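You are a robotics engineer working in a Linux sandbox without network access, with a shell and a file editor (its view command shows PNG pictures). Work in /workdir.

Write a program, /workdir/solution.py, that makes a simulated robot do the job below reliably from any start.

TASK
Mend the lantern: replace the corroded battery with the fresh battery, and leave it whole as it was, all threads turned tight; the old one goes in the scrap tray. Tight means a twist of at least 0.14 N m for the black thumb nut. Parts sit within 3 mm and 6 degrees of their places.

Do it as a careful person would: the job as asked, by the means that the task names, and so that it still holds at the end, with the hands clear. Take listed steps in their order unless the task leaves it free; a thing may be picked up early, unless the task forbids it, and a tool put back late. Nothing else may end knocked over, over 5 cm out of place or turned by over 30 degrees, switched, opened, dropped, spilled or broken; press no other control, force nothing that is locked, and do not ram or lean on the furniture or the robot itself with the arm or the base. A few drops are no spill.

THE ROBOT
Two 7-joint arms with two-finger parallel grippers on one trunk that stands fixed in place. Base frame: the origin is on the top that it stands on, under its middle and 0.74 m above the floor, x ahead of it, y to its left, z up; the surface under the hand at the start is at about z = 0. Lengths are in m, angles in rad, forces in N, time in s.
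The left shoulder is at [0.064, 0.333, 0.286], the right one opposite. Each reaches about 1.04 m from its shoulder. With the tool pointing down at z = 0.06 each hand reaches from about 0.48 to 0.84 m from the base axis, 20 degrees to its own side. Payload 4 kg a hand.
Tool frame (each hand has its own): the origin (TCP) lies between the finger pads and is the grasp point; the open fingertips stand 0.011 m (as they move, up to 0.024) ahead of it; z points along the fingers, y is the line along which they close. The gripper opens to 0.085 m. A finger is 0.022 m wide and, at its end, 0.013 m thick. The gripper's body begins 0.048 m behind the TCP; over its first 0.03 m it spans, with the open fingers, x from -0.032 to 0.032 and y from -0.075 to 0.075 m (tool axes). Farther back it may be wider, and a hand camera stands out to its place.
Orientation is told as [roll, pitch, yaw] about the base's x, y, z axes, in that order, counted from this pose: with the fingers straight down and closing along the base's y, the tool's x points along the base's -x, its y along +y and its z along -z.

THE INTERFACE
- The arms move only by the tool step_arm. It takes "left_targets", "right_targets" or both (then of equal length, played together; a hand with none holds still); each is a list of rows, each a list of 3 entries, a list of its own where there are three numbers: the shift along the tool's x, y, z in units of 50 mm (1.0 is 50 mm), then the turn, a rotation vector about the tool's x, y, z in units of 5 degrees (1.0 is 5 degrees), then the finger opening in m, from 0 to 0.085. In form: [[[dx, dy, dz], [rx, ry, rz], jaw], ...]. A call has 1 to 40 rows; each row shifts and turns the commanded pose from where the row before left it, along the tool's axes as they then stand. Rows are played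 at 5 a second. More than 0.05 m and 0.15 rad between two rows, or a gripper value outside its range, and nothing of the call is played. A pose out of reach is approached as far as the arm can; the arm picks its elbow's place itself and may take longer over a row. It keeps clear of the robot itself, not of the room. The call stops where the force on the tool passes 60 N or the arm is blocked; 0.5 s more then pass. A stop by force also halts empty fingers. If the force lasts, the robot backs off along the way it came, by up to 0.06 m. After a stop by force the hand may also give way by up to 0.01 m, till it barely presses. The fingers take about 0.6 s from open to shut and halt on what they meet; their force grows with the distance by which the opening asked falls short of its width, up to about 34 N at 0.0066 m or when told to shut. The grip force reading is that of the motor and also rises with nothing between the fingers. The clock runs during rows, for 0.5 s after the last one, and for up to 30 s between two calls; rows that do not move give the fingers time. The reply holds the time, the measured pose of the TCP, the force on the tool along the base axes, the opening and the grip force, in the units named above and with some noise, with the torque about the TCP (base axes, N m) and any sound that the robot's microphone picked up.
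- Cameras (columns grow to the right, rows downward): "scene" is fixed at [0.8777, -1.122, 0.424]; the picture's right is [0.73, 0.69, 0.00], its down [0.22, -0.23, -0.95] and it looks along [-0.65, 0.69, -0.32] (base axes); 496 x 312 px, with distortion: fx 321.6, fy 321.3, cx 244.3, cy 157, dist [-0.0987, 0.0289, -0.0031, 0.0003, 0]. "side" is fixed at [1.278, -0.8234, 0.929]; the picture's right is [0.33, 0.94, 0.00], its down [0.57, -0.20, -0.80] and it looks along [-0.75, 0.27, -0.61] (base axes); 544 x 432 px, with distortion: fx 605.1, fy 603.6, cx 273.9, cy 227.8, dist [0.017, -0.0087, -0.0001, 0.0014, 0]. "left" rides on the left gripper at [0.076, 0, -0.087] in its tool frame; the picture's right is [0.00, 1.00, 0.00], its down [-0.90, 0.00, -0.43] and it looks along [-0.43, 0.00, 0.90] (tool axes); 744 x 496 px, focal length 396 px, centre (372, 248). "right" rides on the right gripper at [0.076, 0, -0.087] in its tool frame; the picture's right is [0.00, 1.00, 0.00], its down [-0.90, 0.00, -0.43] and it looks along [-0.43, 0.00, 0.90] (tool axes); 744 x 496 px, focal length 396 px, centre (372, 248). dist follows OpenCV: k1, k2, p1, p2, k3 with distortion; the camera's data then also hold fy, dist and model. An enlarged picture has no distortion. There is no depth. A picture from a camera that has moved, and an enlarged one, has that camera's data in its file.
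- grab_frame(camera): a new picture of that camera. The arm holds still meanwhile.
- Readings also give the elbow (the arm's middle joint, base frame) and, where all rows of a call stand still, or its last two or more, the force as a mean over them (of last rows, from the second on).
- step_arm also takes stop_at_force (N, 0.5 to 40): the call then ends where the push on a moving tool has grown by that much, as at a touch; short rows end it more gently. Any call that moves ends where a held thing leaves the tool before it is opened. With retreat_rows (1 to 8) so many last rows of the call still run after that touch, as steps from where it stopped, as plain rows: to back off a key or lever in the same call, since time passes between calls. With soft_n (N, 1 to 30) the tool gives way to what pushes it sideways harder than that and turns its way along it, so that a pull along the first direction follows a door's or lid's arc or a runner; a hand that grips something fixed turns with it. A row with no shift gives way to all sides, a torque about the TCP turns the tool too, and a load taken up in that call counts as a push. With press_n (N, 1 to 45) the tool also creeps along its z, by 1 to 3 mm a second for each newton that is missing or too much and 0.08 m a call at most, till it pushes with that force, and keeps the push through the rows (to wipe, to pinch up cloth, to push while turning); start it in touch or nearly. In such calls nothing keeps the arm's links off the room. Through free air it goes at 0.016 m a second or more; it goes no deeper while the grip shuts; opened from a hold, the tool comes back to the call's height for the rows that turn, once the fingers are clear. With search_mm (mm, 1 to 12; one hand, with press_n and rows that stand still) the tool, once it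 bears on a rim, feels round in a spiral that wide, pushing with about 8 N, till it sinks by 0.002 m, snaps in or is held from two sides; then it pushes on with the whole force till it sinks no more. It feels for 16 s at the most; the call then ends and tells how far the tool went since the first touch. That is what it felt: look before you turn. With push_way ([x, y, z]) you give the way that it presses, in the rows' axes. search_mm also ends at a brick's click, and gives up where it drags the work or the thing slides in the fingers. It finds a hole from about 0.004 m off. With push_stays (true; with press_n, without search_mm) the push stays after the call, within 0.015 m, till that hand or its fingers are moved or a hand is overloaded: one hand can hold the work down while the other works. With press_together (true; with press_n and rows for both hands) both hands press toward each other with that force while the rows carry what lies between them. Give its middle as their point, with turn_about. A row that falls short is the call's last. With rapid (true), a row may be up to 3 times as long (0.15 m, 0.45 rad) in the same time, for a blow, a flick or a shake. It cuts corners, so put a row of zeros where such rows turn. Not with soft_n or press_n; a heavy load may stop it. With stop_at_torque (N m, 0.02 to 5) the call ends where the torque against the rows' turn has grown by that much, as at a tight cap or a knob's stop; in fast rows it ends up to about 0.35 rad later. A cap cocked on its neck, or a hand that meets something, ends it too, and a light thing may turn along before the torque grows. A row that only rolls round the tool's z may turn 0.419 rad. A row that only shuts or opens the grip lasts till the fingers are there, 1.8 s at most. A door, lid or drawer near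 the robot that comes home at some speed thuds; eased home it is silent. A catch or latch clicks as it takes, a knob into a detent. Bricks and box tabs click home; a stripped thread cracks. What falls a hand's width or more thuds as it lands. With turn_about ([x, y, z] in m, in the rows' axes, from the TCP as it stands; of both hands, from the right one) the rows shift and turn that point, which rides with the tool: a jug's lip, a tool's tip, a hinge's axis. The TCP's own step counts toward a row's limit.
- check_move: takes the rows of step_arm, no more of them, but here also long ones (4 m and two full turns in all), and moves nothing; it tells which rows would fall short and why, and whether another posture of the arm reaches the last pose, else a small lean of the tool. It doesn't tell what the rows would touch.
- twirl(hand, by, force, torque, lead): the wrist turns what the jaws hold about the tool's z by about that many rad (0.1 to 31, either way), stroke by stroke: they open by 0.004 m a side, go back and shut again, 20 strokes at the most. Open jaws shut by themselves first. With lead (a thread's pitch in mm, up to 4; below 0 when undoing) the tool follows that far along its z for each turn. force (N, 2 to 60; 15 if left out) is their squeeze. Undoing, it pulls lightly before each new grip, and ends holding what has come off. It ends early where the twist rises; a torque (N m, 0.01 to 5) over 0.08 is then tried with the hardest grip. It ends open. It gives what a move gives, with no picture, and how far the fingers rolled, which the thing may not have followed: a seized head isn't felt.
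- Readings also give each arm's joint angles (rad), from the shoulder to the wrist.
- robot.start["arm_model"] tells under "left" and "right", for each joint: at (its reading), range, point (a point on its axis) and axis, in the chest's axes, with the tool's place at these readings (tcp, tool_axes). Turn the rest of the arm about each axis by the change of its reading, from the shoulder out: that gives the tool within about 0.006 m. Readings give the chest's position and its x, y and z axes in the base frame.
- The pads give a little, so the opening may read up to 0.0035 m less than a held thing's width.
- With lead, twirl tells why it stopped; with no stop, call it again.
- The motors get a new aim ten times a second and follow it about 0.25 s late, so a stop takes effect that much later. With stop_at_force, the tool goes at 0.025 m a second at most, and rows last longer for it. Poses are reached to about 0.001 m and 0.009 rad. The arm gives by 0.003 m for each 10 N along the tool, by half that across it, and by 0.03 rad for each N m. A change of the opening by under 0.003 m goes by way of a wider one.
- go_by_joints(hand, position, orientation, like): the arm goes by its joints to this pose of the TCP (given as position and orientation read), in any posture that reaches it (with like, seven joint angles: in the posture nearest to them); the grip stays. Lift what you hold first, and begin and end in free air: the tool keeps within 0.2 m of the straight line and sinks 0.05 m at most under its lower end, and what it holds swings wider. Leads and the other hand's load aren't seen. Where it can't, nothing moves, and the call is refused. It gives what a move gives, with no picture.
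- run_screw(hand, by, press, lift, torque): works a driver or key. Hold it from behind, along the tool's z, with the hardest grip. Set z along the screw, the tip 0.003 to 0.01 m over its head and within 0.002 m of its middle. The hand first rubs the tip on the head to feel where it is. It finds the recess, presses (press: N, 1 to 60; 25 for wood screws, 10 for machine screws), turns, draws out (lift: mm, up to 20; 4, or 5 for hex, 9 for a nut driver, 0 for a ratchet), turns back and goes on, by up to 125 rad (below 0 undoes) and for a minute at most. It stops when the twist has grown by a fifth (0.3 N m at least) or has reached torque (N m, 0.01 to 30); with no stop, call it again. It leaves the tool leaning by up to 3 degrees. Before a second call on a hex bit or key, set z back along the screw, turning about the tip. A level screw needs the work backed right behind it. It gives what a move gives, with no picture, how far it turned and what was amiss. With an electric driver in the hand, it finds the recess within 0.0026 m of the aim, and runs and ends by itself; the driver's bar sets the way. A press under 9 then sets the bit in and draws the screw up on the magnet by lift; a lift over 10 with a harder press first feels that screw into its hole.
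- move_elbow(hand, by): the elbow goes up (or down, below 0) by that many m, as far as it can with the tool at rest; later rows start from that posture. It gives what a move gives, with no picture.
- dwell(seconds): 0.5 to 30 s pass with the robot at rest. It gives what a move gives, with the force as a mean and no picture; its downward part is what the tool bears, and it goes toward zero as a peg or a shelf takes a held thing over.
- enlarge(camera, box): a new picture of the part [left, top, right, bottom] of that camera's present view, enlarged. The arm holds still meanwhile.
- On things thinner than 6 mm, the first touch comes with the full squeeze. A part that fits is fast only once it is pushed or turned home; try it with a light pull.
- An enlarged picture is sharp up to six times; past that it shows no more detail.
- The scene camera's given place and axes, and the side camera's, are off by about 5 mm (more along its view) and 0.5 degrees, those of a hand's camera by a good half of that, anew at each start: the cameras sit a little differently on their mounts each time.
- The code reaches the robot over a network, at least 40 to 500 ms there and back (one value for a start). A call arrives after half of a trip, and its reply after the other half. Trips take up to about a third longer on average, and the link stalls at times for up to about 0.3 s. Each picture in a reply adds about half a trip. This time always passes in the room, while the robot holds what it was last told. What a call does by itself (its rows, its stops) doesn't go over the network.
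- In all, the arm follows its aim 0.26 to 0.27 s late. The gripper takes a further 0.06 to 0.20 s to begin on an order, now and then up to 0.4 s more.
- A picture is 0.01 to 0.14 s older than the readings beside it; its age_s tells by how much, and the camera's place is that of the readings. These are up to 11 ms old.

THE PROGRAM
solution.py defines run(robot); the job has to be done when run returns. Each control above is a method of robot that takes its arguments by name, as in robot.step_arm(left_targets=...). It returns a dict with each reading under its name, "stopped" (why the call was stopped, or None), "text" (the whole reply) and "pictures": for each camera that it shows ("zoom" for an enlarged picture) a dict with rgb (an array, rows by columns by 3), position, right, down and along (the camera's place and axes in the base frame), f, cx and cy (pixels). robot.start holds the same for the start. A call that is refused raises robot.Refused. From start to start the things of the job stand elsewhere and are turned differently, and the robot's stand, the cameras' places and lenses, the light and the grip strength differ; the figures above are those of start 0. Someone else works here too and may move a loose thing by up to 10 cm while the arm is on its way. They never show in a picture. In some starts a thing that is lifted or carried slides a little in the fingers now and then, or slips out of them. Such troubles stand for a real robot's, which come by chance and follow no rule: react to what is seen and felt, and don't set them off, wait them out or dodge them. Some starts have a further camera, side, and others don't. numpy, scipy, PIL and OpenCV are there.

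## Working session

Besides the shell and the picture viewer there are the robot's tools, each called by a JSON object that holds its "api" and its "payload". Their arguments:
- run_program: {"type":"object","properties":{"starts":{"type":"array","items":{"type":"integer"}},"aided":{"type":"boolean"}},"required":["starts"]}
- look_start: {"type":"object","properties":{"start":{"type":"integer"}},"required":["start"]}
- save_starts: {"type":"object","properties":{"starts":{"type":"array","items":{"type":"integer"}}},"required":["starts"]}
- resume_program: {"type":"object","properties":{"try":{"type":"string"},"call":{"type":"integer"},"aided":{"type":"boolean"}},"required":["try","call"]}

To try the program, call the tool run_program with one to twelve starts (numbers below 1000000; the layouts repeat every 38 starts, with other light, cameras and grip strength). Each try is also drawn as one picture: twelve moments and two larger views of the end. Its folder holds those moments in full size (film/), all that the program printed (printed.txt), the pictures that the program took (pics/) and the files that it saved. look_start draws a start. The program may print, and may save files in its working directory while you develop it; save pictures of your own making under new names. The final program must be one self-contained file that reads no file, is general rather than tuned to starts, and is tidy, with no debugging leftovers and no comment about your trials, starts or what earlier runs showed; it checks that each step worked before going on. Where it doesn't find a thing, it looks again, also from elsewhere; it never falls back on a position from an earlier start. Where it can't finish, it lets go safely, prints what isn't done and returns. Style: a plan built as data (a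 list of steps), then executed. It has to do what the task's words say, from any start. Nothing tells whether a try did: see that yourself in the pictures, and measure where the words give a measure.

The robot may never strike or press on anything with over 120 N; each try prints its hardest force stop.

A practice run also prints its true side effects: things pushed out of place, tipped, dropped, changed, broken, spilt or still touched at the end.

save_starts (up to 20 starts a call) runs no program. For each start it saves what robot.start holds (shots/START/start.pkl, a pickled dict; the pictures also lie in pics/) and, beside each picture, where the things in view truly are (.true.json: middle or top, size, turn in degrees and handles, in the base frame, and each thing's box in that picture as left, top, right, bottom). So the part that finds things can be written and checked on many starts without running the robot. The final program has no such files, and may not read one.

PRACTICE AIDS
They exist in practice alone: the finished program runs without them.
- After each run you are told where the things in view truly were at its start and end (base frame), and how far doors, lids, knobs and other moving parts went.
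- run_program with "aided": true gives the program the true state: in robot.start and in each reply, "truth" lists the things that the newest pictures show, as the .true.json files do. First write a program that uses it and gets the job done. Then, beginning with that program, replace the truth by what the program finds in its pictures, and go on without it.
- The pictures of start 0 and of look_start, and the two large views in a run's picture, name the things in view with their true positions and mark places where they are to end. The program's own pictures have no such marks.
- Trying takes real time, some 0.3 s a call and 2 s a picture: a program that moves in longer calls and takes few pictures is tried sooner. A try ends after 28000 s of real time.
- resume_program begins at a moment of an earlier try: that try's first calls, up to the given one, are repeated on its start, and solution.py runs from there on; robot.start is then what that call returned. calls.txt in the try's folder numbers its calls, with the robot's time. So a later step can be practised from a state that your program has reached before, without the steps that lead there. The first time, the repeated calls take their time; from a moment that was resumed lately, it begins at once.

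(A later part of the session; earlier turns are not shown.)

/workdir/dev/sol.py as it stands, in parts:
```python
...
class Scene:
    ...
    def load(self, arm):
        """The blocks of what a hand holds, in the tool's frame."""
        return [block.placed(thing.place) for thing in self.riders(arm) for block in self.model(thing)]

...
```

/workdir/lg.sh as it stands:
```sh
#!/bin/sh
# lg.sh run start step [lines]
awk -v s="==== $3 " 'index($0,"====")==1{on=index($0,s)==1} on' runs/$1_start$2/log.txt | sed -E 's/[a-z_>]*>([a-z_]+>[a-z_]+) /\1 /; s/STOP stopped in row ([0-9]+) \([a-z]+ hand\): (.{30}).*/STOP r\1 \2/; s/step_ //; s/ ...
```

View /workdir/pics/t.png

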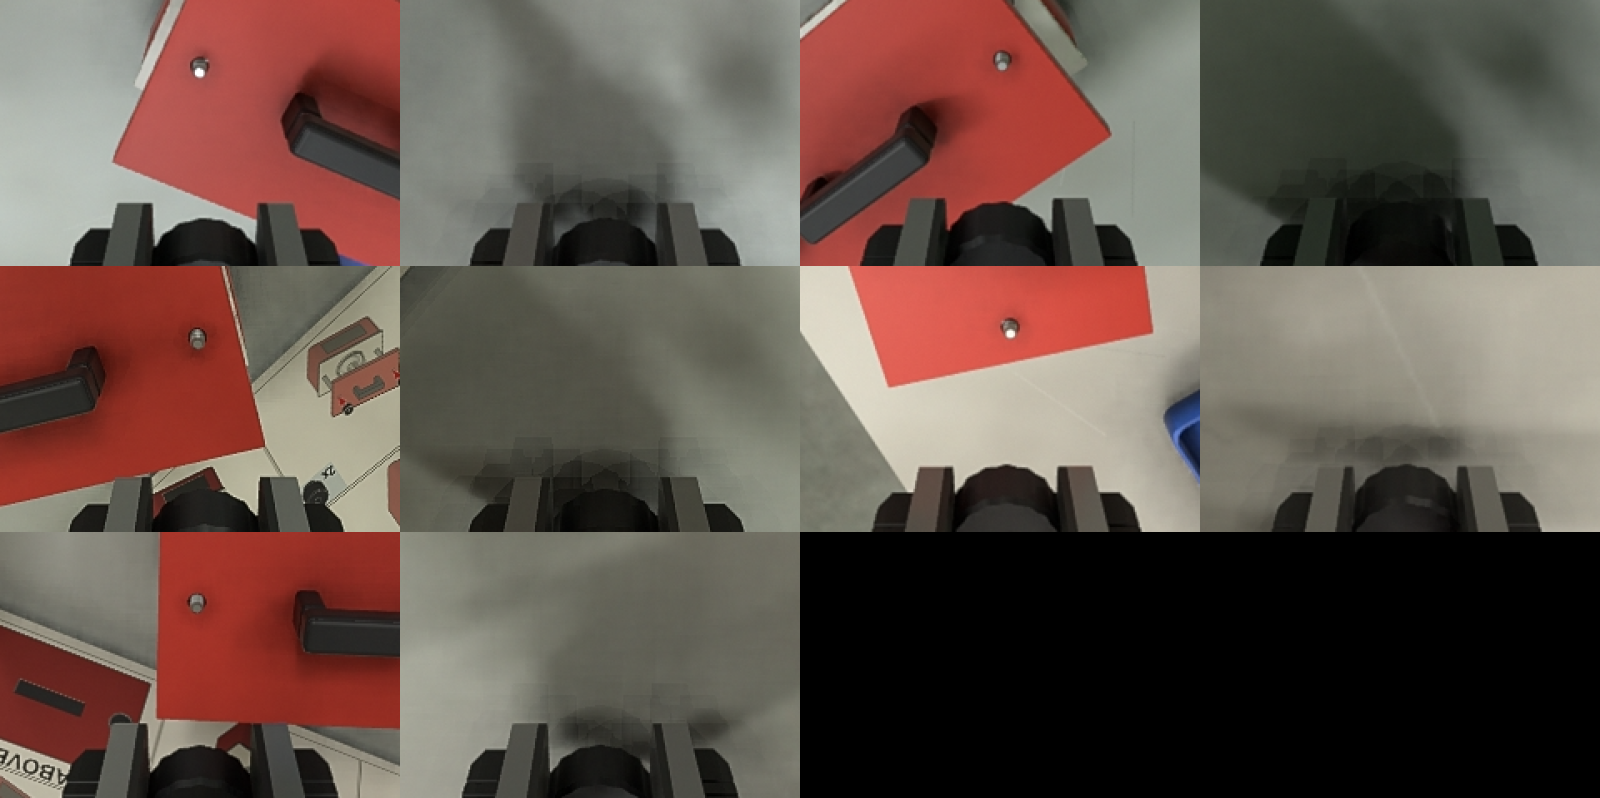

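```bash
cd /workdir; ./lg.sh 025 3 4 200 | sed 's/| head.*//' | head -64; python - <<'EOF'
import json
for s in (3,):
  for l in open(f'/workdir/runs/025_start{s}/log.jsonl'):
    c=json.loads(l)
    if 30<c['n']<90 and c['call']=='grab_frame':
        print(c['n'],[(t['name'][:12],t['centre'],t['yaw']) for t in c['reply'].get('truth',[]) if 'nut' in t['name'] or 'body' in t['name']])
EOF
```

```text
==== 4 take off the first nut (call 28)
  29 t137 J l move>swing (0.3317 0.3145 0.2790) y1.48 w0.0853 F(0.2 -0.4 -0.4) cpu3.8
  30 t139 l reach_for>grip (0.3317 0.3145 0.2790) y1.48 w0.0343 F(0.1 -0.1 0.0)
       sight lantern good 134/144 doubt 0.1 ERR(1.9 -0.8 0.0) 0.0 tilt 0/0.0
       sight first nut good 29/31 doubt 0.2 ERR(1.1 -0.2 0.0) 0.0 tilt 0/0.0
  32 t144 l take>reach_for (0.3326 0.3154 0.2117) y1.51 w0.0343 F(-0.5 -0.5 0.0)
       sight lantern good 124/130 doubt 0.1 ERR(1.7 -0.7 0.0) 0.0 tilt 0/0.0
       sight first nut good 38/38 doubt 0.1 ERR(0.9 -0.2 0.0) 0.0 tilt 0/0.0
  34 t146 l reach_for>settle (0.3306 0.3139 0.2093) y1.48 w0.0343 F(-0.3 -0.5 0.6)
  35 t147 l reach_for>settle (0.3326 0.3148 0.2103) y1.47 w0.0343 F(0.6 0.7 -0.1)
  36 t149 l take>reach_for (0.3314 0.3160 0.1778) y1.48 w0.0343 F(0.1 0.1 -0.2)
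       sight lantern good 101/123 doubt 0.1 ERR(2.1 -0.6 0.0) -0.1 tilt 0/0.0
       sight first nut good 42/44 doubt 0.1 ERR(1.2 -0.0 0.0) 0.0 tilt 0/0.0
  38 t151 l reach_for>settle (0.3328 0.3145 0.1791) y1.47 w0.0343 F(0.3 0.2 -0.1)
  39 t152 l reach_for>settle (0.3329 0.3144 0.1791) y1.46 w0.0343 F(0.1 1.0 -0.7)
  40 t153 l reach_for>settle (0.3311 0.3144 0.1788) y1.47 w0.0343 F(0.1 -0.2 -0.1)
  41 t154 l reach_for>settle (0.3320 0.3150 0.1791) y1.46 w0.0343 F(-0.2 -0.4 -0.1)
  42 t157 l take>grip (0.3317 0.3148 0.1790) y1.47 w0.0216 F(-1.5 0.2 0.6)
  43 t158 l take>unscrew (0.3317 0.3148 0.1790) y1.47 w0.0216 F(-3.3 0.3 8.1)
  44 t160 l take>unscrew (0.3320 0.3147 0.1791) y2.26 w0.0216 F(-3.3 0.2 7.1)
  45 t163 l take>unscrew (0.3322 0.3140 0.1794) y-1.61 w0.0216 F(-0.3 -1.1 6.1)
  46 t165 l unscrew>on_thread (0.3315 0.3145 0.1794) y-1.62 w0.0216 F(1.4 -0.1 -2.7)
  47 t169 l unscrew>regrip (0.3313 0.3148 0.1799) y2.15 w0.0322 F(-1.9 0.0 -1.3)
  48 t173 l take>unscrew (0.3316 0.3134 0.1806) y-0.93 w0.0216 F(-2.7 -1.1 3.0)
  49 t174 l unscrew>on_thread (0.3317 0.3142 0.1805) y-0.94 w0.0216 F(-1.5 -1.1 -3.2)
  50 t178 l unscrew>regrip (0.3322 0.3156 0.1801) y2.40 w0.0319 F(1.5 -0.1 -1.0)
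  51 t182 l take>unscrew (0.3323 0.3155 0.1807) y-0.68 w0.0219 F(0.1 0.1 0.1)
  52 t184 l unscrew>on_thread (0.3323 0.3155 0.1807) y-0.68 w0.0219 F(0.5 0.4 -3.4)
  53 t188 l unscrew>regrip (0.3313 0.3154 0.1801) y2.50 w0.0326 F(0.7 -0.7 0.2)
  54 t192 l take>unscrew (0.3316 0.3138 0.1806) y-0.58 w0.0220 F(-2.1 -2.2 0.8)
  55 t194 l unscrew>on_thread (0.3309 0.3149 0.1808) y-0.58 w0.0220 F(-0.4 -1.2 -3.0)
  56 t197 l unscrew>regrip (0.3326 0.3154 0.1805) y2.51 w0.0324 F(-0.3 0.1 0.1)
  57 t202 l take>unscrew (0.3329 0.3141 0.1804) y-0.57 w0.0220 F(-0.6 0.3 0.1)
  58 t203 l unscrew>on_thread (0.3321 0.3145 0.1806) y-0.58 w0.0220 F(0.9 -0.3 -3.1)
  59 t207 l unscrew>regrip (0.3315 0.3154 0.1811) y2.51 w0.0322 F(-0.1 -0.1 -0.4)
  60 t211 l take>unscrew (0.3324 0.3147 0.1819) y-0.56 w0.0220 F(-0.3 0.2 -0.1)
  61 t213 l unscrew>on_thread (0.3321 0.3140 0.1819) y-0.56 w0.0220 F(1.0 1.6 -3.1)
  62 t217 l unscrew>regrip (0.3310 0.3164 0.1808) y2.49 w0.0323 F(-0.8 0.6 -0.5)
  63 t221 l take>unscrew (0.3320 0.3166 0.1812) y-0.59 w0.0220 F(0.5 -0.5 0.1)
  64 t223 l unscrew>on_thread (0.3320 0.3166 0.1812) y-0.59 w0.0220 F(0.5 0.3 0.4)
  65 t224 l unscrew>on_thread (0.3319 0.3166 0.1814) y-0.59 w0.0220 F(0.6 0.6 -6.0)
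  66 t229 l unscrew>regrip (0.3328 0.3143 0.1829) y2.45 w0.0319 F(1.0 -0.1 -0.1)
  67 t233 l take>unscrew (0.3312 0.3130 0.1831) y-0.63 w0.0215 F(-2.2 -2.0 0.6)
  68 t235 l unscrew>on_thread (0.3312 0.3141 0.1832) y-0.63 w0.0215 F(-1.7 -0.9 -3.3)
  69 t239 l unscrew>regrip (0.3313 0.3156 0.1821) y2.41 w0.0318 F(-0.6 0.8 -1.3)
  70 t243 l take>unscrew (0.3331 0.3154 0.1824) y-0.67 w0.0213 F(2.3 0.9 1.9)
  71 t244 l unscrew>on_thread (0.3320 0.3145 0.1825) y-0.67 w0.0213 F(1.0 1.7 -3.2)
  72 t249 l unscrew>regrip (0.3324 0.3154 0.1823) y2.36 w0.0320 F(-0.1 -0.3 -0.5)
  73 t253 l take>unscrew (0.3321 0.3141 0.1824) y-0.72 w0.0215 F(-1.8 -2.2 0.1)
  74 t254 l unscrew>on_thread (0.3317 0.3148 0.1824) y-0.72 w0.0215 F(0.8 0.6 -5.3)
  75 t259 l unscrew>regrip (0.3307 0.3156 0.1831) y2.36 w0.0322 F(-0.4 -0.6 0.2)
  76 t263 l take>unscrew (0.3315 0.3167 0.1836) y-0.72 w0.0216 F(-0.3 1.1 0.2)
  77 t265 l unscrew>on_thread (0.3315 0.3165 0.1836) y-0.72 w0.0216 F(0.8 2.1 -0.3)
  78 t266 l unscrew>on_thread (0.3308 0.3158 0.1838) y-0.72 w0.0216 F(0.4 0.9 -5.8)
  79 t271 l unscrew>regrip (0.3322 0.3139 0.1844) y2.42 w0.0321 F(0.3 0.4 0.4)
  80 t275 l take>unscrew (0.3314 0.3132 0.1843) y-0.67 w0.0216 F(-2.5 -2.6 3.4)
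  81 t276 l unscrew>on_thread (0.3322 0.3133 0.1853) y-0.66 w0.0216 F(-1.8 -1.6 -0.2)
  82 t278 l unscrew>on_thread (0.3319 0.3136 0.1865) y-0.67 w0.0216 F(-1.5 -2.3 -0.5)
  83 t279 l unscrew>on_thread (0.3323 0.3137 0.1892) y-0.67 w0.0216 F(0.2 0.0 0.2)
  84 t281 l unscrew>grip (0.3323 0.3137 0.1891) y-0.67 w0.0216 F(0.1 -0.0 -0.2)
  85 t282 l take_off>take (0.3316 0.3144 0.1997) y-0.67 w0.0216 F(0.0 -0.3 0.6)
  86 t285 l take>go (0.3325 0.3138 0.2880) y-0.67 w0.0216 F(0.1 0.5 0.0)
       held first nut False BAD 11/29 doubt 0.3 ERR(-4.3 3.3 1.1) 0.0 tilt 0/0.0 in hand [ 0.8  0.  26.9]
  88 t291 J l move>swing (0.3686 0.4177 0.2460) y-1.67 w0.0216 F(-0.1 0.8 -0.1) cpu1.3
31 [('red lantern ', [0.377, 0.359, 0.08], -137.0), ('black thumb ', [0.424, 0.403, 0.161], -137.0), ('black thumb ', [0.331, 0.315, 0.161], -137.0)]
33 [('red lantern ', [0.377, 0.359, 0.08], -137.0), ('black thumb ', [0.424, 0.403, 0.161], -137.0), ('black thumb ', [0.331, 0.315, 0.161], -137.0)]
37 [('red lantern ', [0.377, 0.359, 0.08], -137.0), ('black thumb ', [0.424, 0.403, 0.161], -137.0), ('black thumb ', [0.331, 0.315, 0.161], -137.0)]
87 [('red lantern ', [0.378, 0.358, 0.08], -131.0), ('black thumb ', [0.42, 0.406, 0.161], -131.0), ('black thumb ', [0.336, 0.311, 0.269], -106.0)]
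```

```bash
cd /workdir; python - <<'EOF'
import json,pickle,numpy as np
st=pickle.load(open('shots/3/start.pkl','rb'))
print(st['arm_model']['left']['range'])
for s,side,lo,hi in ((3,'left',29,60),(4,'right',55,70)):
  for l in open(f'/workdir/runs/025_start{s}/log.jsonl'):
    c=json.loads(l)
    if lo<=c['n']<hi and c['call']!='grab_frame':
        r=c['reply']; print(c['n'],c['where'][-18:],r[side+'_joint angles'],r[side+'_elbow'])
# elbow swivel overall
for s in (0,1,2,3,4,5,7,9,10,12):
    m={}
    for l in open(f'/workdir/runs/025_start{s}/log.jsonl'):
        c=json.loads(l); r=c['reply']
        for side in('left','right'):
            if side+'_joint angles' in r and c['n']>10:
                q=r[side+'_joint angles']; m.setdefault(side,[]).append((abs(q[2]),r[side+'_elbow'][2],abs(q[6])))
    print(s,{k:(np.max(v,0)[0],np.min(v,0)[1],np.max(v,0)[2]) for k,v in m.items()})
EOF
```

```text
[[-3.05433, 3.05433], [-2.19911, 2.19911], [-3.05433, 3.05433], [0.03491, 2.53073], [-3.05433, 3.05433], [-2.04204, 2.04204], [-3.05433, 3.05433]]
29 >travel>move>swing [0.094, -0.047, 0.037, 2.002, 0.005, 1.189, 1.602] [0.0407, 0.3384, 0.7056]
30 ake>reach_for>grip [0.094, -0.047, 0.037, 2.002, 0.005, 1.189, 1.6] [0.0407, 0.3384, 0.7056]
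32 off>take>reach_for [0.086, 0.042, 0.04, 2.159, -0.003, 0.939, 1.59] [0.0756, 0.3352, 0.7061]
34 e>reach_for>settle [0.087, 0.04, 0.037, 2.169, -0.003, 0.929, 1.611] [0.0756, 0.3352, 0.7061]
35 e>reach_for>settle [0.089, 0.049, 0.037, 2.155, 0.002, 0.941, 1.616] [0.082, 0.3335, 0.7104]
36 off>take>reach_for [0.08, 0.103, 0.038, 2.229, -0.007, 0.806, 1.621] [0.104, 0.3318, 0.7012]
38 e>reach_for>settle [0.082, 0.103, 0.035, 2.225, -0.007, 0.812, 1.627] [0.104, 0.3318, 0.7012]
39 e>reach_for>settle [0.086, 0.108, 0.033, 2.218, 0.0, 0.82, 1.625] [0.1051, 0.3267, 0.7071]
40 e>reach_for>settle [0.082, 0.099, 0.035, 2.229, -0.007, 0.81, 1.625] [0.1026, 0.3316, 0.7032]
41 e>reach_for>settle [0.084, 0.106, 0.033, 2.22, 0.0, 0.82, 1.627] [0.1039, 0.3323, 0.7048]
42 take_off>take>grip [0.084, 0.106, 0.033, 2.22, -0.002, 0.82, 1.627] [0.1039, 0.3323, 0.7048]
43 e_off>take>unscrew [0.084, 0.106, 0.033, 2.222, -0.002, 0.819, 1.628] [0.1039, 0.3323, 0.7048]
44 e_off>take>unscrew [0.145, 0.105, 0.105, 2.222, -0.017, 0.82, 0.85] [0.1041, 0.3275, 0.7022]
45 e_off>take>unscrew [1.281, 0.384, 1.59, 2.255, -0.485, 0.953, -0.922] [0.1164, 0.1768, 0.6756]
46 >unscrew>on_thread [1.285, 0.382, 1.593, 2.255, -0.482, 0.951, -0.92] [0.1164, 0.1768, 0.6756]
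47 ake>unscrew>regrip [0.227, 0.099, 0.188, 2.225, -0.023, 0.824, 0.974] [0.1066, 0.3266, 0.7034]
48 e_off>take>unscrew [1.264, 0.586, 1.756, 2.25, -0.653, 1.115, -1.356] [0.1474, 0.1074, 0.6337]
49 >unscrew>on_thread [1.262, 0.585, 1.754, 2.248, -0.651, 1.115, -1.351] [0.1446, 0.1081, 0.6321]
50 ake>unscrew>regrip [0.347, 0.101, 0.33, 2.225, -0.047, 0.826, 0.763] [0.1044, 0.317, 0.7042]
51 e_off>take>unscrew [1.234, 0.682, 1.824, 2.248, -0.714, 1.199, -1.496] [0.1623, 0.0794, 0.6083]
52 >unscrew>on_thread [1.236, 0.682, 1.824, 2.248, -0.714, 1.199, -1.496] [0.1624, 0.0818, 0.6113]
53 ake>unscrew>regrip [0.504, 0.099, 0.496, 2.234, -0.061, 0.824, 0.674] [0.0997, 0.3152, 0.7051]
54 e_off>take>unscrew [1.236, 0.689, 1.829, 2.25, -0.719, 1.208, -1.597] [0.1632, 0.0757, 0.6015]
55 >unscrew>on_thread [1.236, 0.686, 1.829, 2.25, -0.717, 1.206, -1.59] [0.1583, 0.0782, 0.6074]
56 ake>unscrew>regrip [0.483, 0.099, 0.475, 2.232, -0.059, 0.82, 0.661] [0.1056, 0.315, 0.7029]
57 e_off>take>unscrew [1.232, 0.693, 1.827, 2.246, -0.723, 1.21, -1.597] [0.1618, 0.0748, 0.6053]
58 >unscrew>on_thread [1.234, 0.689, 1.829, 2.248, -0.721, 1.208, -1.593] [0.1652, 0.0724, 0.6069]
59 ake>unscrew>regrip [0.456, 0.096, 0.438, 2.231, -0.051, 0.827, 0.644] [0.098, 0.3136, 0.7041]
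56 e>reach_for>settle [0.035, -0.042, -0.021, 2.375, 0.002, 0.805, -1.478] [0.0429, -0.3374, 0.7062]
57 e>reach_for>settle [0.038, -0.044, -0.026, 2.377, 0.002, 0.805, -1.494] [0.042, -0.3354, 0.7069]
58 e>reach_for>settle [0.031, -0.035, -0.017, 2.374, -0.005, 0.806, -1.475] [0.0444, -0.3379, 0.7028]
59 take_off>take>grip [0.037, -0.031, -0.024, 2.37, 0.003, 0.81, -1.492] [0.047, -0.3354, 0.7057]
60 e_off>take>unscrew [0.037, -0.031, -0.024, 2.37, 0.003, 0.81, -1.492] [0.047, -0.3354, 0.7057]
61 e_off>take>unscrew [0.054, -0.033, -0.009, 2.372, 0.007, 0.808, -0.695] [0.047, -0.3354, 0.7057]
62 e_off>take>unscrew [0.119, -0.037, 0.056, 2.375, 0.009, 0.808, 1.707] [0.049, -0.3386, 0.7067]
63 >unscrew>on_thread [0.119, -0.038, 0.056, 2.375, 0.009, 0.808, 1.703] [0.049, -0.3386, 0.7067]
64 ake>unscrew>regrip [-0.246, -0.028, -0.293, 2.361, -0.01, 0.815, -1.574] [0.0459, -0.3333, 0.7041]
65 e_off>take>unscrew [-0.124, -0.031, -0.178, 2.363, -0.002, 0.813, 1.618] [0.0442, -0.3336, 0.7042]
66 >unscrew>on_thread [-0.124, -0.031, -0.178, 2.363, -0.002, 0.813, 1.614] [0.0442, -0.3336, 0.7042]
67 ake>unscrew>regrip [-1.696, -0.447, -1.281, 2.347, -0.511, 0.997, -0.806] [0.0722, -0.1424, 0.6628]
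68 e_off>take>unscrew [-0.691, -0.028, -0.721, 2.354, -0.024, 0.812, 1.648] [0.0425, -0.3211, 0.7055]
69 >unscrew>on_thread [-0.693, -0.028, -0.721, 2.354, -0.024, 0.813, 1.644] [0.0425, -0.3211, 0.7055]
0 {'left': (np.float64(0.04), np.float64(0.6917), np.float64(0.977)), 'right': (np.float64(1.936), np.float64(0.551), np.float64(2.175))}
1 {'left': (np.float64(0.019), np.float64(0.6893), np.float64(0.014)), 'right': (np.float64(1.77), np.float64(0.5444), np.float64(2.257))}
2 {'left': (np.float64(0.105), np.float64(0.6822), np.float64(1.038)), 'right': (np.float64(1.873), np.float64(0.5443), np.float64(2.103))}
3 {'left': (np.float64(2.082), np.float64(0.496), np.float64(2.101)), 'right': (np.float64(0.017), np.float64(0.6899), np.float64(0.995))}
4 {'left': (np.float64(0.026), np.float64(0.6921), np.float64(0.99)), 'right': (np.float64(1.281), np.float64(0.5487), np.float64(2.107))}
5 {'left': (np.float64(0.023), np.float64(0.6898), np.float64(0.988)), 'right': (np.float64(1.401), np.float64(0.5024), np.float64(2.094))}
7 {'left': (np.float64(0.031), np.float64(0.6919), np.float64(0.99)), 'right': (np.float64(1.936), np.float64(0.5671), np.float64(2.101))}
9 {'left': (np.float64(0.093), np.float64(0.6838), np.float64(2.012)), 'right': (np.float64(1.925), np.float64(0.5308), np.float64(2.103))}
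10 {'left': (np.float64(0.026), np.float64(0.6899), np.float64(0.984)), 'right': (np.float64(1.834), np.float64(0.5369), np.float64(2.112))}
12 {'left': (np.float64(0.049), np.float64(0.6812), np.float64(1.984)), 'right': (np.float64(1.955), np.float64(0.5602), np.float64(2.107))}
```

```bash
cd /workdir; for k in 12 13 14; do ./lg.sh 025 1 $k 200 | sed 's/| head.*//' | grep -v "settle\|swing"; done
```

```text
==== 12 put in the fresh battery (call 289)
 291 t816 r reach_for>grip (0.4169 -0.3917 0.1534) y-1.83 w0.0568 F(0.0 -0.2 0.1)
       sight fresh battery good 84/92 doubt 0.1 ERR(0.5 -1.1 0.0) -0.1 tilt 0/0.0
 293 t821 r take>reach_for (0.4172 -0.3889 0.0883) y-1.83 w0.0568 F(1.0 0.3 0.5)
       sight fresh battery good 111/114 doubt 0.1 ERR(0.2 -1.1 -0.0) -0.0 tilt 0/0.0
 296 t825 r take>reach_for (0.4168 -0.3906 0.0540) y-1.83 w0.0568 F(0.6 0.8 -1.1)
       sight fresh battery good 116/119 doubt 0.1 ERR(-0.1 -1.4 -0.0) -0.1 tilt 0/0.0
 298 t828 r take>grip (0.4172 -0.3906 0.0543) y-1.83 w0.0467 F(-0.1 0.3 0.9)
 299 t831 r take>go (0.4169 -0.3894 0.1549) y-1.83 w0.0467 F(0.2 0.9 -5.2)
       held fresh battery True good 105/105 doubt 0.2 ERR(-0.2 -1.3 -0.7) -0.1 tilt 0/0.2 in hand [ 4.6  0.3 54.4]
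       search lantern good 107/135 doubt 0.1 ERR(1.4 -0.1 -0.0) -0.2 tilt 0/0.0
       sight lantern good 105/135 doubt 0.1 ERR(1.4 -0.0 0.0) -0.2 tilt 0/0.0
       held fresh battery True good 107/107 doubt 0.2 ERR(-0.4 1.1 -0.9) -0.0 tilt 0/0.1 in hand [ 5.6  0.  54.6]
       confirm good 30/33 doubt 0.3 [ 2.5 -1.6 -0.   0.   0.   3.3]
 307 t855 r lower>go (0.2912 -0.4796 0.1067) y2.15 w0.0467 F(-0.3 -0.3 -5.0)
       held fresh battery True good 90/107 doubt 0.2 ERR(-0.4 0.2 -0.7) -0.0 tilt 0/0.3 in hand [ 6.  -0.1 54.1]
       confirm good 37/40 doubt 0.1 [ 2.  -1.   0.  -0.  -0.   0.3]
 310 t860 r lower>press (0.2899 -0.4786 0.0979) y2.15 w0.0467 F(0.1 -0.1 -4.7)
 311 t863 r lower>press (0.2900 -0.4782 0.0871) y2.15 w0.0467 F(0.1 -0.0 -4.7)
 312 t866 r lower>press (0.2901 -0.4783 0.0775) y2.15 w0.0467 F(0.1 0.1 -4.8)
 313 t868 r lower>press (0.2899 -0.4783 0.0698) y2.15 w0.0467 F(-0.1 -0.0 -4.6)
 314 t871 r lower>press (0.2897 -0.4779 0.0598) y2.15 w0.0467 F(0.1 -0.1 -4.9)
 315 t874 r lower>press (0.2897 -0.4787 0.0592) y2.15 w0.0467 F(0.0 -0.4 -1.3)
 316 t876 r release>grip (0.2896 -0.4787 0.0592) y2.15 w0.0569 F(-0.1 -0.3 -0.7)
 317 t879 r release>go (0.2899 -0.4782 0.0985) y2.15 w0.0569 F(-0.9 0.8 0.7)
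 318 t883 r release>go (0.2893 -0.4786 0.2495) y2.15 w0.0569 F(-0.6 -1.2 0.5)
       sight lantern good 122/136 doubt 0.2 ERR(1.3 -0.4 0.0) -0.2 tilt 0/0.0
       sight fresh battery good 64/66 doubt 0.2 ERR(0.2 -0.1 -0.0) -0.0 tilt 0/0.0
==== 13 put back the bar (call 319)
 321 t893 r reach_for>grip (0.3943 -0.2561 0.1495) y-1.24 w0.0256 F(0.2 -0.0 0.1)
       sight bar good 42/42 doubt 0.3 ERR(0.3 -0.3 -0.0) -0.4F tilt 0/0.0
 323 t898 r take>reach_for (0.3944 -0.2557 0.0535) y-1.25 w0.0256 F(-0.4 0.2 -0.4)
       sight bar good 67/69 doubt 0.1 ERR(0.4 -0.5 -0.0) -0.3F tilt 0/0.0
 325 t901 r take>reach_for (0.3952 -0.2565 0.0272) y-1.25 w0.0256 F(0.7 0.2 0.5)
       sight bar good 67/72 doubt 0.1 ERR(0.5 -0.7 -0.0) -0.4F tilt 0/0.0
 328 t904 r take>grip (0.3944 -0.2560 0.0264) y-1.25 w0.0159 F(0.1 -0.4 0.2)
 329 t908 r take>go (0.3941 -0.2563 0.1503) y-1.25 w0.0159 F(0.2 -0.5 0.4)
       held bar True good 45/46 doubt 0.1 ERR(0.0 -0.4 -0.4) -0.4F tilt 0/0.8 in hand [28.5 -0.  26.5]
       search lantern good 203/274 doubt 0.1 ERR(1.4 -0.2 0.0) -0.1 tilt 0/0.0
       sight lantern good 204/273 doubt 0.1 ERR(1.4 -0.2 0.0) -0.1 tilt 0/0.0
       held bar True good 46/46 doubt 0.1 ERR(0.3 -0.2 0.1) 0.3F tilt 1/0.4 in hand [29.4 -0.7 26.2]
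       confirm good 93/111 doubt 0.2 [ 0.1 -0.9  0.   0.  -0.   5.6]
 339 t942 r lower>go (0.2971 -0.4392 0.0984) y0.57 w0.0159 F(0.5 0.7 0.6)
       held bar True good 46/46 doubt 0.1 ERR(1.0 -0.7 0.7) -0.2F tilt 1/0.7 in hand [29.1 -0.7 25.8]
       confirm good 86/142 doubt 0.1 [ 0.8 -0.6  0.   0.  -0.   4.3]
 343 t948 r lower>press (0.2973 -0.4365 0.0902) y0.57 w0.0159 F(-0.1 0.1 0.2)
 344 t950 r lower>press (0.2974 -0.4367 0.0810) y0.57 w0.0159 F(-0.3 0.8 -0.1)
 345 t953 r lower>press (0.2974 -0.4366 0.0782) y0.57 w0.0159 F(-0.1 0.4 2.4)
 346 t956 r lower>press (0.2974 -0.4365 0.0782) y0.57 w0.0159 F(-0.2 0.4 2.7)
 347 t957 r release>grip (0.2976 -0.4367 0.0769) y0.57 w0.0262 F(-0.1 0.1 0.9)
 348 t960 r release>go (0.2976 -0.4376 0.1162) y0.57 w0.0262 F(-0.3 0.0 0.1)
 349 t964 r release>go (0.2971 -0.4383 0.2514) y0.57 w0.0262 F(0.5 -0.1 0.2)
       sight lantern good 144/167 doubt 0.1 ERR(-0.3 -1.0 0.0) -0.1 tilt 0/0.0
       sight bar good 35/35 doubt 0.3 ERR(0.3 -1.2 0.0) -0.3F tilt 0/0.0
==== 14 put back the deck (call 350)
 353 t977 r reach_for>grip (0.1850 0.0203 0.1615) y-1.11 w0.0443 F(-0.2 -0.0 -0.3)
       sight deck good 66/66 doubt 0.1 ERR(0.9 -0.7 -0.0) 0.1 tilt 0/0.0
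 355 t981 r take>reach_for (0.1842 0.0203 0.1068) y-1.11 w0.0443 F(-0.5 0.8 0.3)
       sight deck good 56/56 doubt 0.1 ERR(0.8 -0.6 0.0) 0.2 tilt 0/0.0
 357 t984 r take>reach_for (0.1856 0.0206 0.0611) y-1.11 w0.0443 F(-0.4 -0.4 -0.4)
       sight deck good 46/46 doubt 0.1 ERR(0.8 -0.5 0.0) 0.2 tilt 0/0.0
 365 t994 r take>grip (0.1846 0.0198 0.0619) y-1.11 w0.0242 F(0.0 -0.2 -0.1)
 366 t997 r take>go (0.1856 0.0201 0.1620) y-1.11 w0.0242 F(0.1 -0.3 -1.7)
       held deck True good 45/46 doubt 0.1 ERR(0.8 -0.7 0.7) 0.1 tilt 0/0.1 in hand [ 0.2  0.  61.3]
       sight lantern good 223/262 doubt 0.1 ERR(0.6 -0.3 0.0) -0.0 tilt 0/0.0
       held deck True good 46/48 doubt 0.1 ERR(0.6 -0.2 0.3) -0.1 tilt 0/0.1 in hand [ 1.5  0.2 61.7]
       confirm BAD 0/0 doubt 30.0 [0. 0. 0. 0. 0. 0.]
 377 t1024 r lower>go (0.2898 -0.4783 0.2259) y2.15 w0.0242 F(0.7 0.5 -0.9)
       held deck True good 46/47 doubt 0.1 ERR(0.8 -0.6 -0.1) -0.1 tilt 0/0.1 in hand [ 1.8 -0.4 61. ]
       confirm BAD 0/0 doubt 30.0 [0. 0. 0. 0. 0. 0.]
 379 t1028 r lower>press (0.2898 -0.4785 0.2148) y2.15 w0.0242 F(0.2 -0.1 -1.0)
 380 t1030 r lower>press (0.2896 -0.4781 0.2038) y2.15 w0.0242 F(0.1 -0.2 -1.2)
 381 t1033 r lower>press (0.2897 -0.4780 0.1925) y2.15 w0.0242 F(0.0 0.1 -1.0)
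 382 t1036 r lower>press (0.2898 -0.4782 0.1813) y2.15 w0.0242 F(0.0 -0.1 -1.1)
 383 t1039 r lower>press (0.2901 -0.4787 0.1708) y2.15 w0.0242 F(-0.1 0.1 -0.9)
 384 t1042 r lower>press (0.2899 -0.4786 0.1597) y2.15 w0.0242 F(-0.2 -0.1 -1.1)
 385 t1044 r lower>press (0.2900 -0.4787 0.1489) y2.15 w0.0242 F(-0.2 0.1 -0.9)
 386 t1047 r lower>press (0.2899 -0.4788 0.1389) y2.15 w0.0242 F(-0.1 -0.1 -1.1)
 387 t1050 r lower>press (0.2900 -0.4787 0.1296) y2.15 w0.0242 F(-0.0 0.0 -0.2)
 388 t1053 r lower>press (0.2900 -0.4786 0.1296) y2.15 w0.0242 F(-0.4 -0.1 2.4)
 389 t1055 r release>grip (0.2903 -0.4785 0.1285) y2.15 w0.0435 F(-0.2 0.2 1.0)
 390 t1057 r release>go (0.2898 -0.4784 0.1678) y2.15 w0.0435 F(0.1 0.0 0.2)
 391 t1060 r release>go (0.2900 -0.4786 0.2511) y2.15 w0.0435 F(-0.4 -0.5 -1.0)
       sight lantern good 68/70 doubt 0.1 ERR(0.6 -0.5 0.0) -0.0 tilt 0/0.0
       sight deck good 68/70 doubt 0.1 ERR(0.1 -1.2 -0.0) -0.1 tilt 0/0.0
```

```bash
cd /workdir; ls dev; grep -l twirl dev/* runs/*/calls.txt runs/*/printed.txt 2>/dev/null; grep -h -A2 twirl runs/*/printed.txt | cut -c1-420 | head -30; grep -h twirl runs/*/calls.txt | cut -c1-200 | head
```

```text
a1.py
a2.py
a3.py
c1.py
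e1.py
fake.py
geo.py
h1.py
held.py
l1.py
l2.py
mkworld.py
mount0.npy
o1.py
o2.py
rv.py
sol.py
sub.py
t1.py
t2.py
t3.py
t4.py
t5.py
t6.py
t7.py
tail.py
tri.py
v1.py
v2.py
v3.py
v4.py
vt.py
world.pkl
x1.py
x10.py
x11.py
x2.py
x3.py
x4.py
x5.py
x6.py
x7.py
x8.py
x9.py
xlib.py
dev/x10.py
dev/x11.py
dev/x2.py
runs/006_start0/calls.txt
runs/017_start0/calls.txt
runs/018_start0/calls.txt
runs/019_start0/calls.txt
runs/020_start0/calls.txt
18 81.6 s twirl
20 148.8 s twirl
22 222.7 s twirl
99 310.1 s twirl
101 312.7 s twirl
103 315.2 s twirl
113 365.5 s twirl
115 437.7 s twirl
113 364.9 s twirl
115 436.4 s twirl
```

```bash
cd /workdir; for k in 17 19; do ./lg.sh 025 1 $k 200 | sed 's/| head.*//' | grep -v "settle\|swing"; done; grep -c . runs/025_start1/log.txt; tail -20 runs/025_start1/printed.txt | cut -c1-300; ls runs/025_start1
```

```text
==== 17 screw on the second nut (call 450)
 453 t1195 r reach_for>grip (0.4358 -0.5308 0.1501) y1.87 w0.0339 F(0.1 -0.2 -0.3)
       sight second nut good 29/29 doubt 0.2 ERR(0.8 -0.5 -0.0) 0.0 tilt 0/0.0
 455 t1200 r take>reach_for (0.4358 -0.5307 0.0584) y1.61 w0.0339 F(-0.1 -0.3 -0.4)
       sight second nut good 37/38 doubt 0.1 ERR(0.9 -0.3 -0.0) 0.0 tilt 0/0.0
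 458 t1205 r take>reach_for (0.4341 -0.5309 0.0260) y1.69 w0.0339 F(0.0 1.0 0.1)
       search second nut good 36/44 doubt 0.1 ERR(0.8 0.0 -0.0) 0.0F tilt 0/0.0
       sight second nut good 35/44 doubt 0.1 ERR(0.8 0.1 -0.0) 0.0 tilt 0/0.0
 464 t1213 r take>grip (0.4350 -0.5301 0.0271) y1.60 w0.0218 F(0.1 -0.2 -0.1)
 465 t1217 r take>go (0.4353 -0.5296 0.1518) y1.60 w0.0218 F(0.4 0.2 -1.1)
       held second nut True good 26/30 doubt 0.3 ERR(0.5 0.5 0.1) 0.0 tilt 1/0.3 in hand [-0.2 -0.2 27.7]
       sight lantern good 115/119 doubt 0.1 ERR(1.0 -0.5 0.0) -0.1 tilt 0/0.0
       held second nut True good 27/30 doubt 0.3 ERR(-0.5 -0.9 -0.3) 0.0 tilt 1/0.2 in hand [-0.2  0.5 26.8]
       confirm good 129/143 doubt 0.1 [ 0.5 -0.2  0.   0.  -0.   0.6]
 472 t1239 r screw_on>go (0.2547 -0.4256 0.1919) y-1.59 w0.0218 F(-0.4 1.1 -0.3)
       held second nut True good 25/30 doubt 0.3 ERR(0.1 -1.0 0.4) 0.0 tilt 1/0.3 in hand [-0.2  0.6 26.5]
       sight lantern good 64/66 doubt 0.2 ERR(0.6 -0.2 0.0) -0.1 tilt 0/0.0
 475 t1244 r screw_on>press (0.2553 -0.4253 0.1835) y-1.60 w0.0212 F(-1.8 -0.4 2.1)
 476 t1246 r screw_on>press (0.2555 -0.4252 0.1835) y-1.60 w0.0212 F(-2.2 0.3 3.7)
 477 t1253 r put>screw_on (0.2556 -0.4252 0.1830) y0.68 w0.0212 F(-0.5 0.1 3.1)
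 478 t1255 r screw_on>on_thread (0.2556 -0.4252 0.1830) y0.68 w0.0212 F(0.3 -0.5 -2.7)
 479 t1260 r screw_on>regrip (0.2567 -0.4256 0.1827) y-2.00 w0.0324 F(-1.2 0.4 0.5)
 480 t1265 r put>screw_on (0.2555 -0.4253 0.1819) y1.07 w0.0215 F(0.3 2.7 0.0)
 481 t1270 r screw_on>regrip (0.2550 -0.4249 0.1833) y-1.99 w0.0319 F(0.0 -0.2 0.3)
 482 t1274 r put>screw_on (0.2568 -0.4255 0.1830) y1.09 w0.0213 F(-0.4 0.7 -0.2)
 483 t1279 r screw_on>regrip (0.2548 -0.4253 0.1822) y-2.00 w0.0319 F(-0.2 0.4 -0.1)
 484 t1284 r put>screw_on (0.2546 -0.4255 0.1818) y1.09 w0.0212 F(-0.7 -0.8 -0.6)
 485 t1289 r screw_on>regrip (0.2549 -0.4252 0.1825) y-2.00 w0.0316 F(0.9 0.0 -0.6)
 486 t1293 r put>screw_on (0.2552 -0.4250 0.1821) y1.07 w0.0216 F(-2.2 -1.0 1.6)
 487 t1298 r screw_on>regrip (0.2562 -0.4250 0.1824) y-1.99 w0.0322 F(1.1 -0.6 0.4)
 488 t1303 r put>screw_on (0.2558 -0.4253 0.1820) y1.10 w0.0209 F(-0.2 0.4 -0.2)
 489 t1308 r screw_on>regrip (0.2564 -0.4247 0.1810) y-1.99 w0.0320 F(0.3 0.9 0.1)
 490 t1312 r put>screw_on (0.2553 -0.4253 0.1802) y1.09 w0.0216 F(0.6 0.3 0.5)
 491 t1317 r screw_on>regrip (0.2558 -0.4258 0.1813) y-2.00 w0.0319 F(-0.5 0.2 0.5)
 492 t1323 r put>screw_on (0.2557 -0.4249 0.1813) y1.09 w0.0216 F(0.6 -0.6 -3.2)
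 493 t1328 r screw_on>regrip (0.2566 -0.4253 0.1789) y-2.00 w0.0321 F(-0.1 -0.2 0.8)
 494 t1333 r put>screw_on (0.2562 -0.4252 0.1785) y1.08 w0.0217 F(-1.1 -0.1 0.6)
 495 t1338 r screw_on>regrip (0.2555 -0.4250 0.1809) y-1.99 w0.0321 F(1.1 0.2 0.5)
 496 t1342 r put>screw_on (0.2554 -0.4252 0.1805) y1.10 w0.0217 F(-0.2 -0.8 0.8)
 497 t1347 r screw_on>regrip (0.2557 -0.4247 0.1803) y-2.00 w0.0319 F(-0.5 0.4 0.4)
 498 t1352 r put>screw_on (0.2556 -0.4249 0.1799) y1.08 w0.0222 F(-2.7 -1.2 0.7)
 499 t1357 r screw_on>regrip (0.2553 -0.4255 0.1797) y-1.99 w0.0322 F(0.0 -0.2 0.6)
 500 t1360 r put>screw_on (0.2557 -0.4254 0.1793) y1.88 w0.0211 F(-0.7 1.3 0.1) STOP r8 the torque grew by the amount 
 501 t1362 r release>grip (0.2557 -0.4254 0.1793) y1.88 w0.0340 F(-0.1 -0.2 0.0)
 502 t1365 r release>go (0.2551 -0.4256 0.2194) y1.88 w0.0340 F(-0.1 0.3 0.1)
 503 t1367 r release>go (0.2554 -0.4265 0.2791) y1.88 w0.0340 F(0.2 0.3 -0.1)
       sight lantern good 95/111 doubt 0.1 ERR(1.9 -1.2 0.0) -0.4 tilt 0/0.0
       sight second nut good 23/31 doubt 0.2 ERR(0.3 -0.0 -0.0) 0.0 tilt 0/0.0
==== 19 tighten the first nut (call 561)
 563 t1561 r reach_for>grip (0.3317 -0.5254 0.2815) y-2.77 w0.0341 F(0.1 0.3 0.0)
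       sight lantern good 178/197 doubt 0.1 ERR(1.3 -0.8 -0.0) -0.5 tilt 0/0.0
       sight first nut good 24/31 doubt 0.2 ERR(-0.1 -0.4 -0.0) 0.0 tilt 0/0.0
 565 t1566 r tighten>reach_for (0.3298 -0.5264 0.2095) y-2.72 w0.0341 F(-0.1 -0.5 0.0)
       sight lantern good 168/209 doubt 0.1 ERR(1.3 -0.4 0.0) -0.5 tilt 0/0.0
       sight first nut good 32/39 doubt 0.2 ERR(0.0 -0.1 -0.0) 0.0 tilt 0/0.0
 568 t1571 r tighten>reach_for (0.3315 -0.5259 0.1822) y-2.82 w0.0341 F(0.2 -0.7 -1.6)
       sight lantern good 113/162 doubt 0.1 ERR(0.9 -0.3 0.0) -0.6 tilt 0/0.0
       sight first nut good 35/43 doubt 0.2 ERR(-0.4 -0.0 -0.0) 0.0 tilt 0/0.0
 572 t1576 r tighten>grip (0.3306 -0.5261 0.1817) y3.02 w0.0218 F(-0.0 0.4 0.3)
 573 t1578 r tighten (0.3306 -0.5261 0.1817) y3.02 w0.0218 F(-2.0 1.9 9.5)
 574 t1583 r tighten (0.3307 -0.5262 0.1817) y2.75 w0.0218 F(0.8 0.4 0.9) STOP r10 the torque grew by the amount 
 575 t1584 r tighten>grip (0.3307 -0.5262 0.1817) y2.76 w0.0345 F(0.2 0.1 0.3)
 576 t1586 r tighten>grip (0.3307 -0.5262 0.1817) y2.76 w0.0217 F(0.0 -0.0 0.2)
 577 t1587 r tighten (0.3308 -0.5263 0.1817) y2.76 w0.0217 F(-2.1 1.5 10.2)
 578 t1588 r tighten (0.3307 -0.5262 0.1817) y2.74 w0.0217 F(0.9 0.0 0.3) STOP r3 the torque grew by the amount 
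 579 t1590 r tighten>grip (0.3307 -0.5262 0.1817) y2.74 w0.0340 F(-0.1 0.1 0.1)
 580 t1593 r tighten>go (0.3298 -0.5264 0.2820) y2.74 w0.0340 F(0.1 -1.4 0.5)
843
The lantern is mended.
sim 1674 real 2494 cpu 157 calls 619 pics 136
calls.txt
ck00.pkl
ck01.pkl
ck02.pkl
ck03.pkl
ck04.pkl
ck05.pkl
ck06.pkl
ck07.pkl
ck08.pkl
ck09.pkl
ck10.pkl
ck11.pkl
ck12.pkl
ck13.pkl
ck14.pkl
ck15.pkl
ck16.pkl
ck17.pkl
ck18.pkl
ck19.pkl
ck20.pkl
ck21.pkl
ck22.pkl
ckend.pkl
film
film.png
log.jsonl
log.txt
pics
printed.txt
solution.py
```

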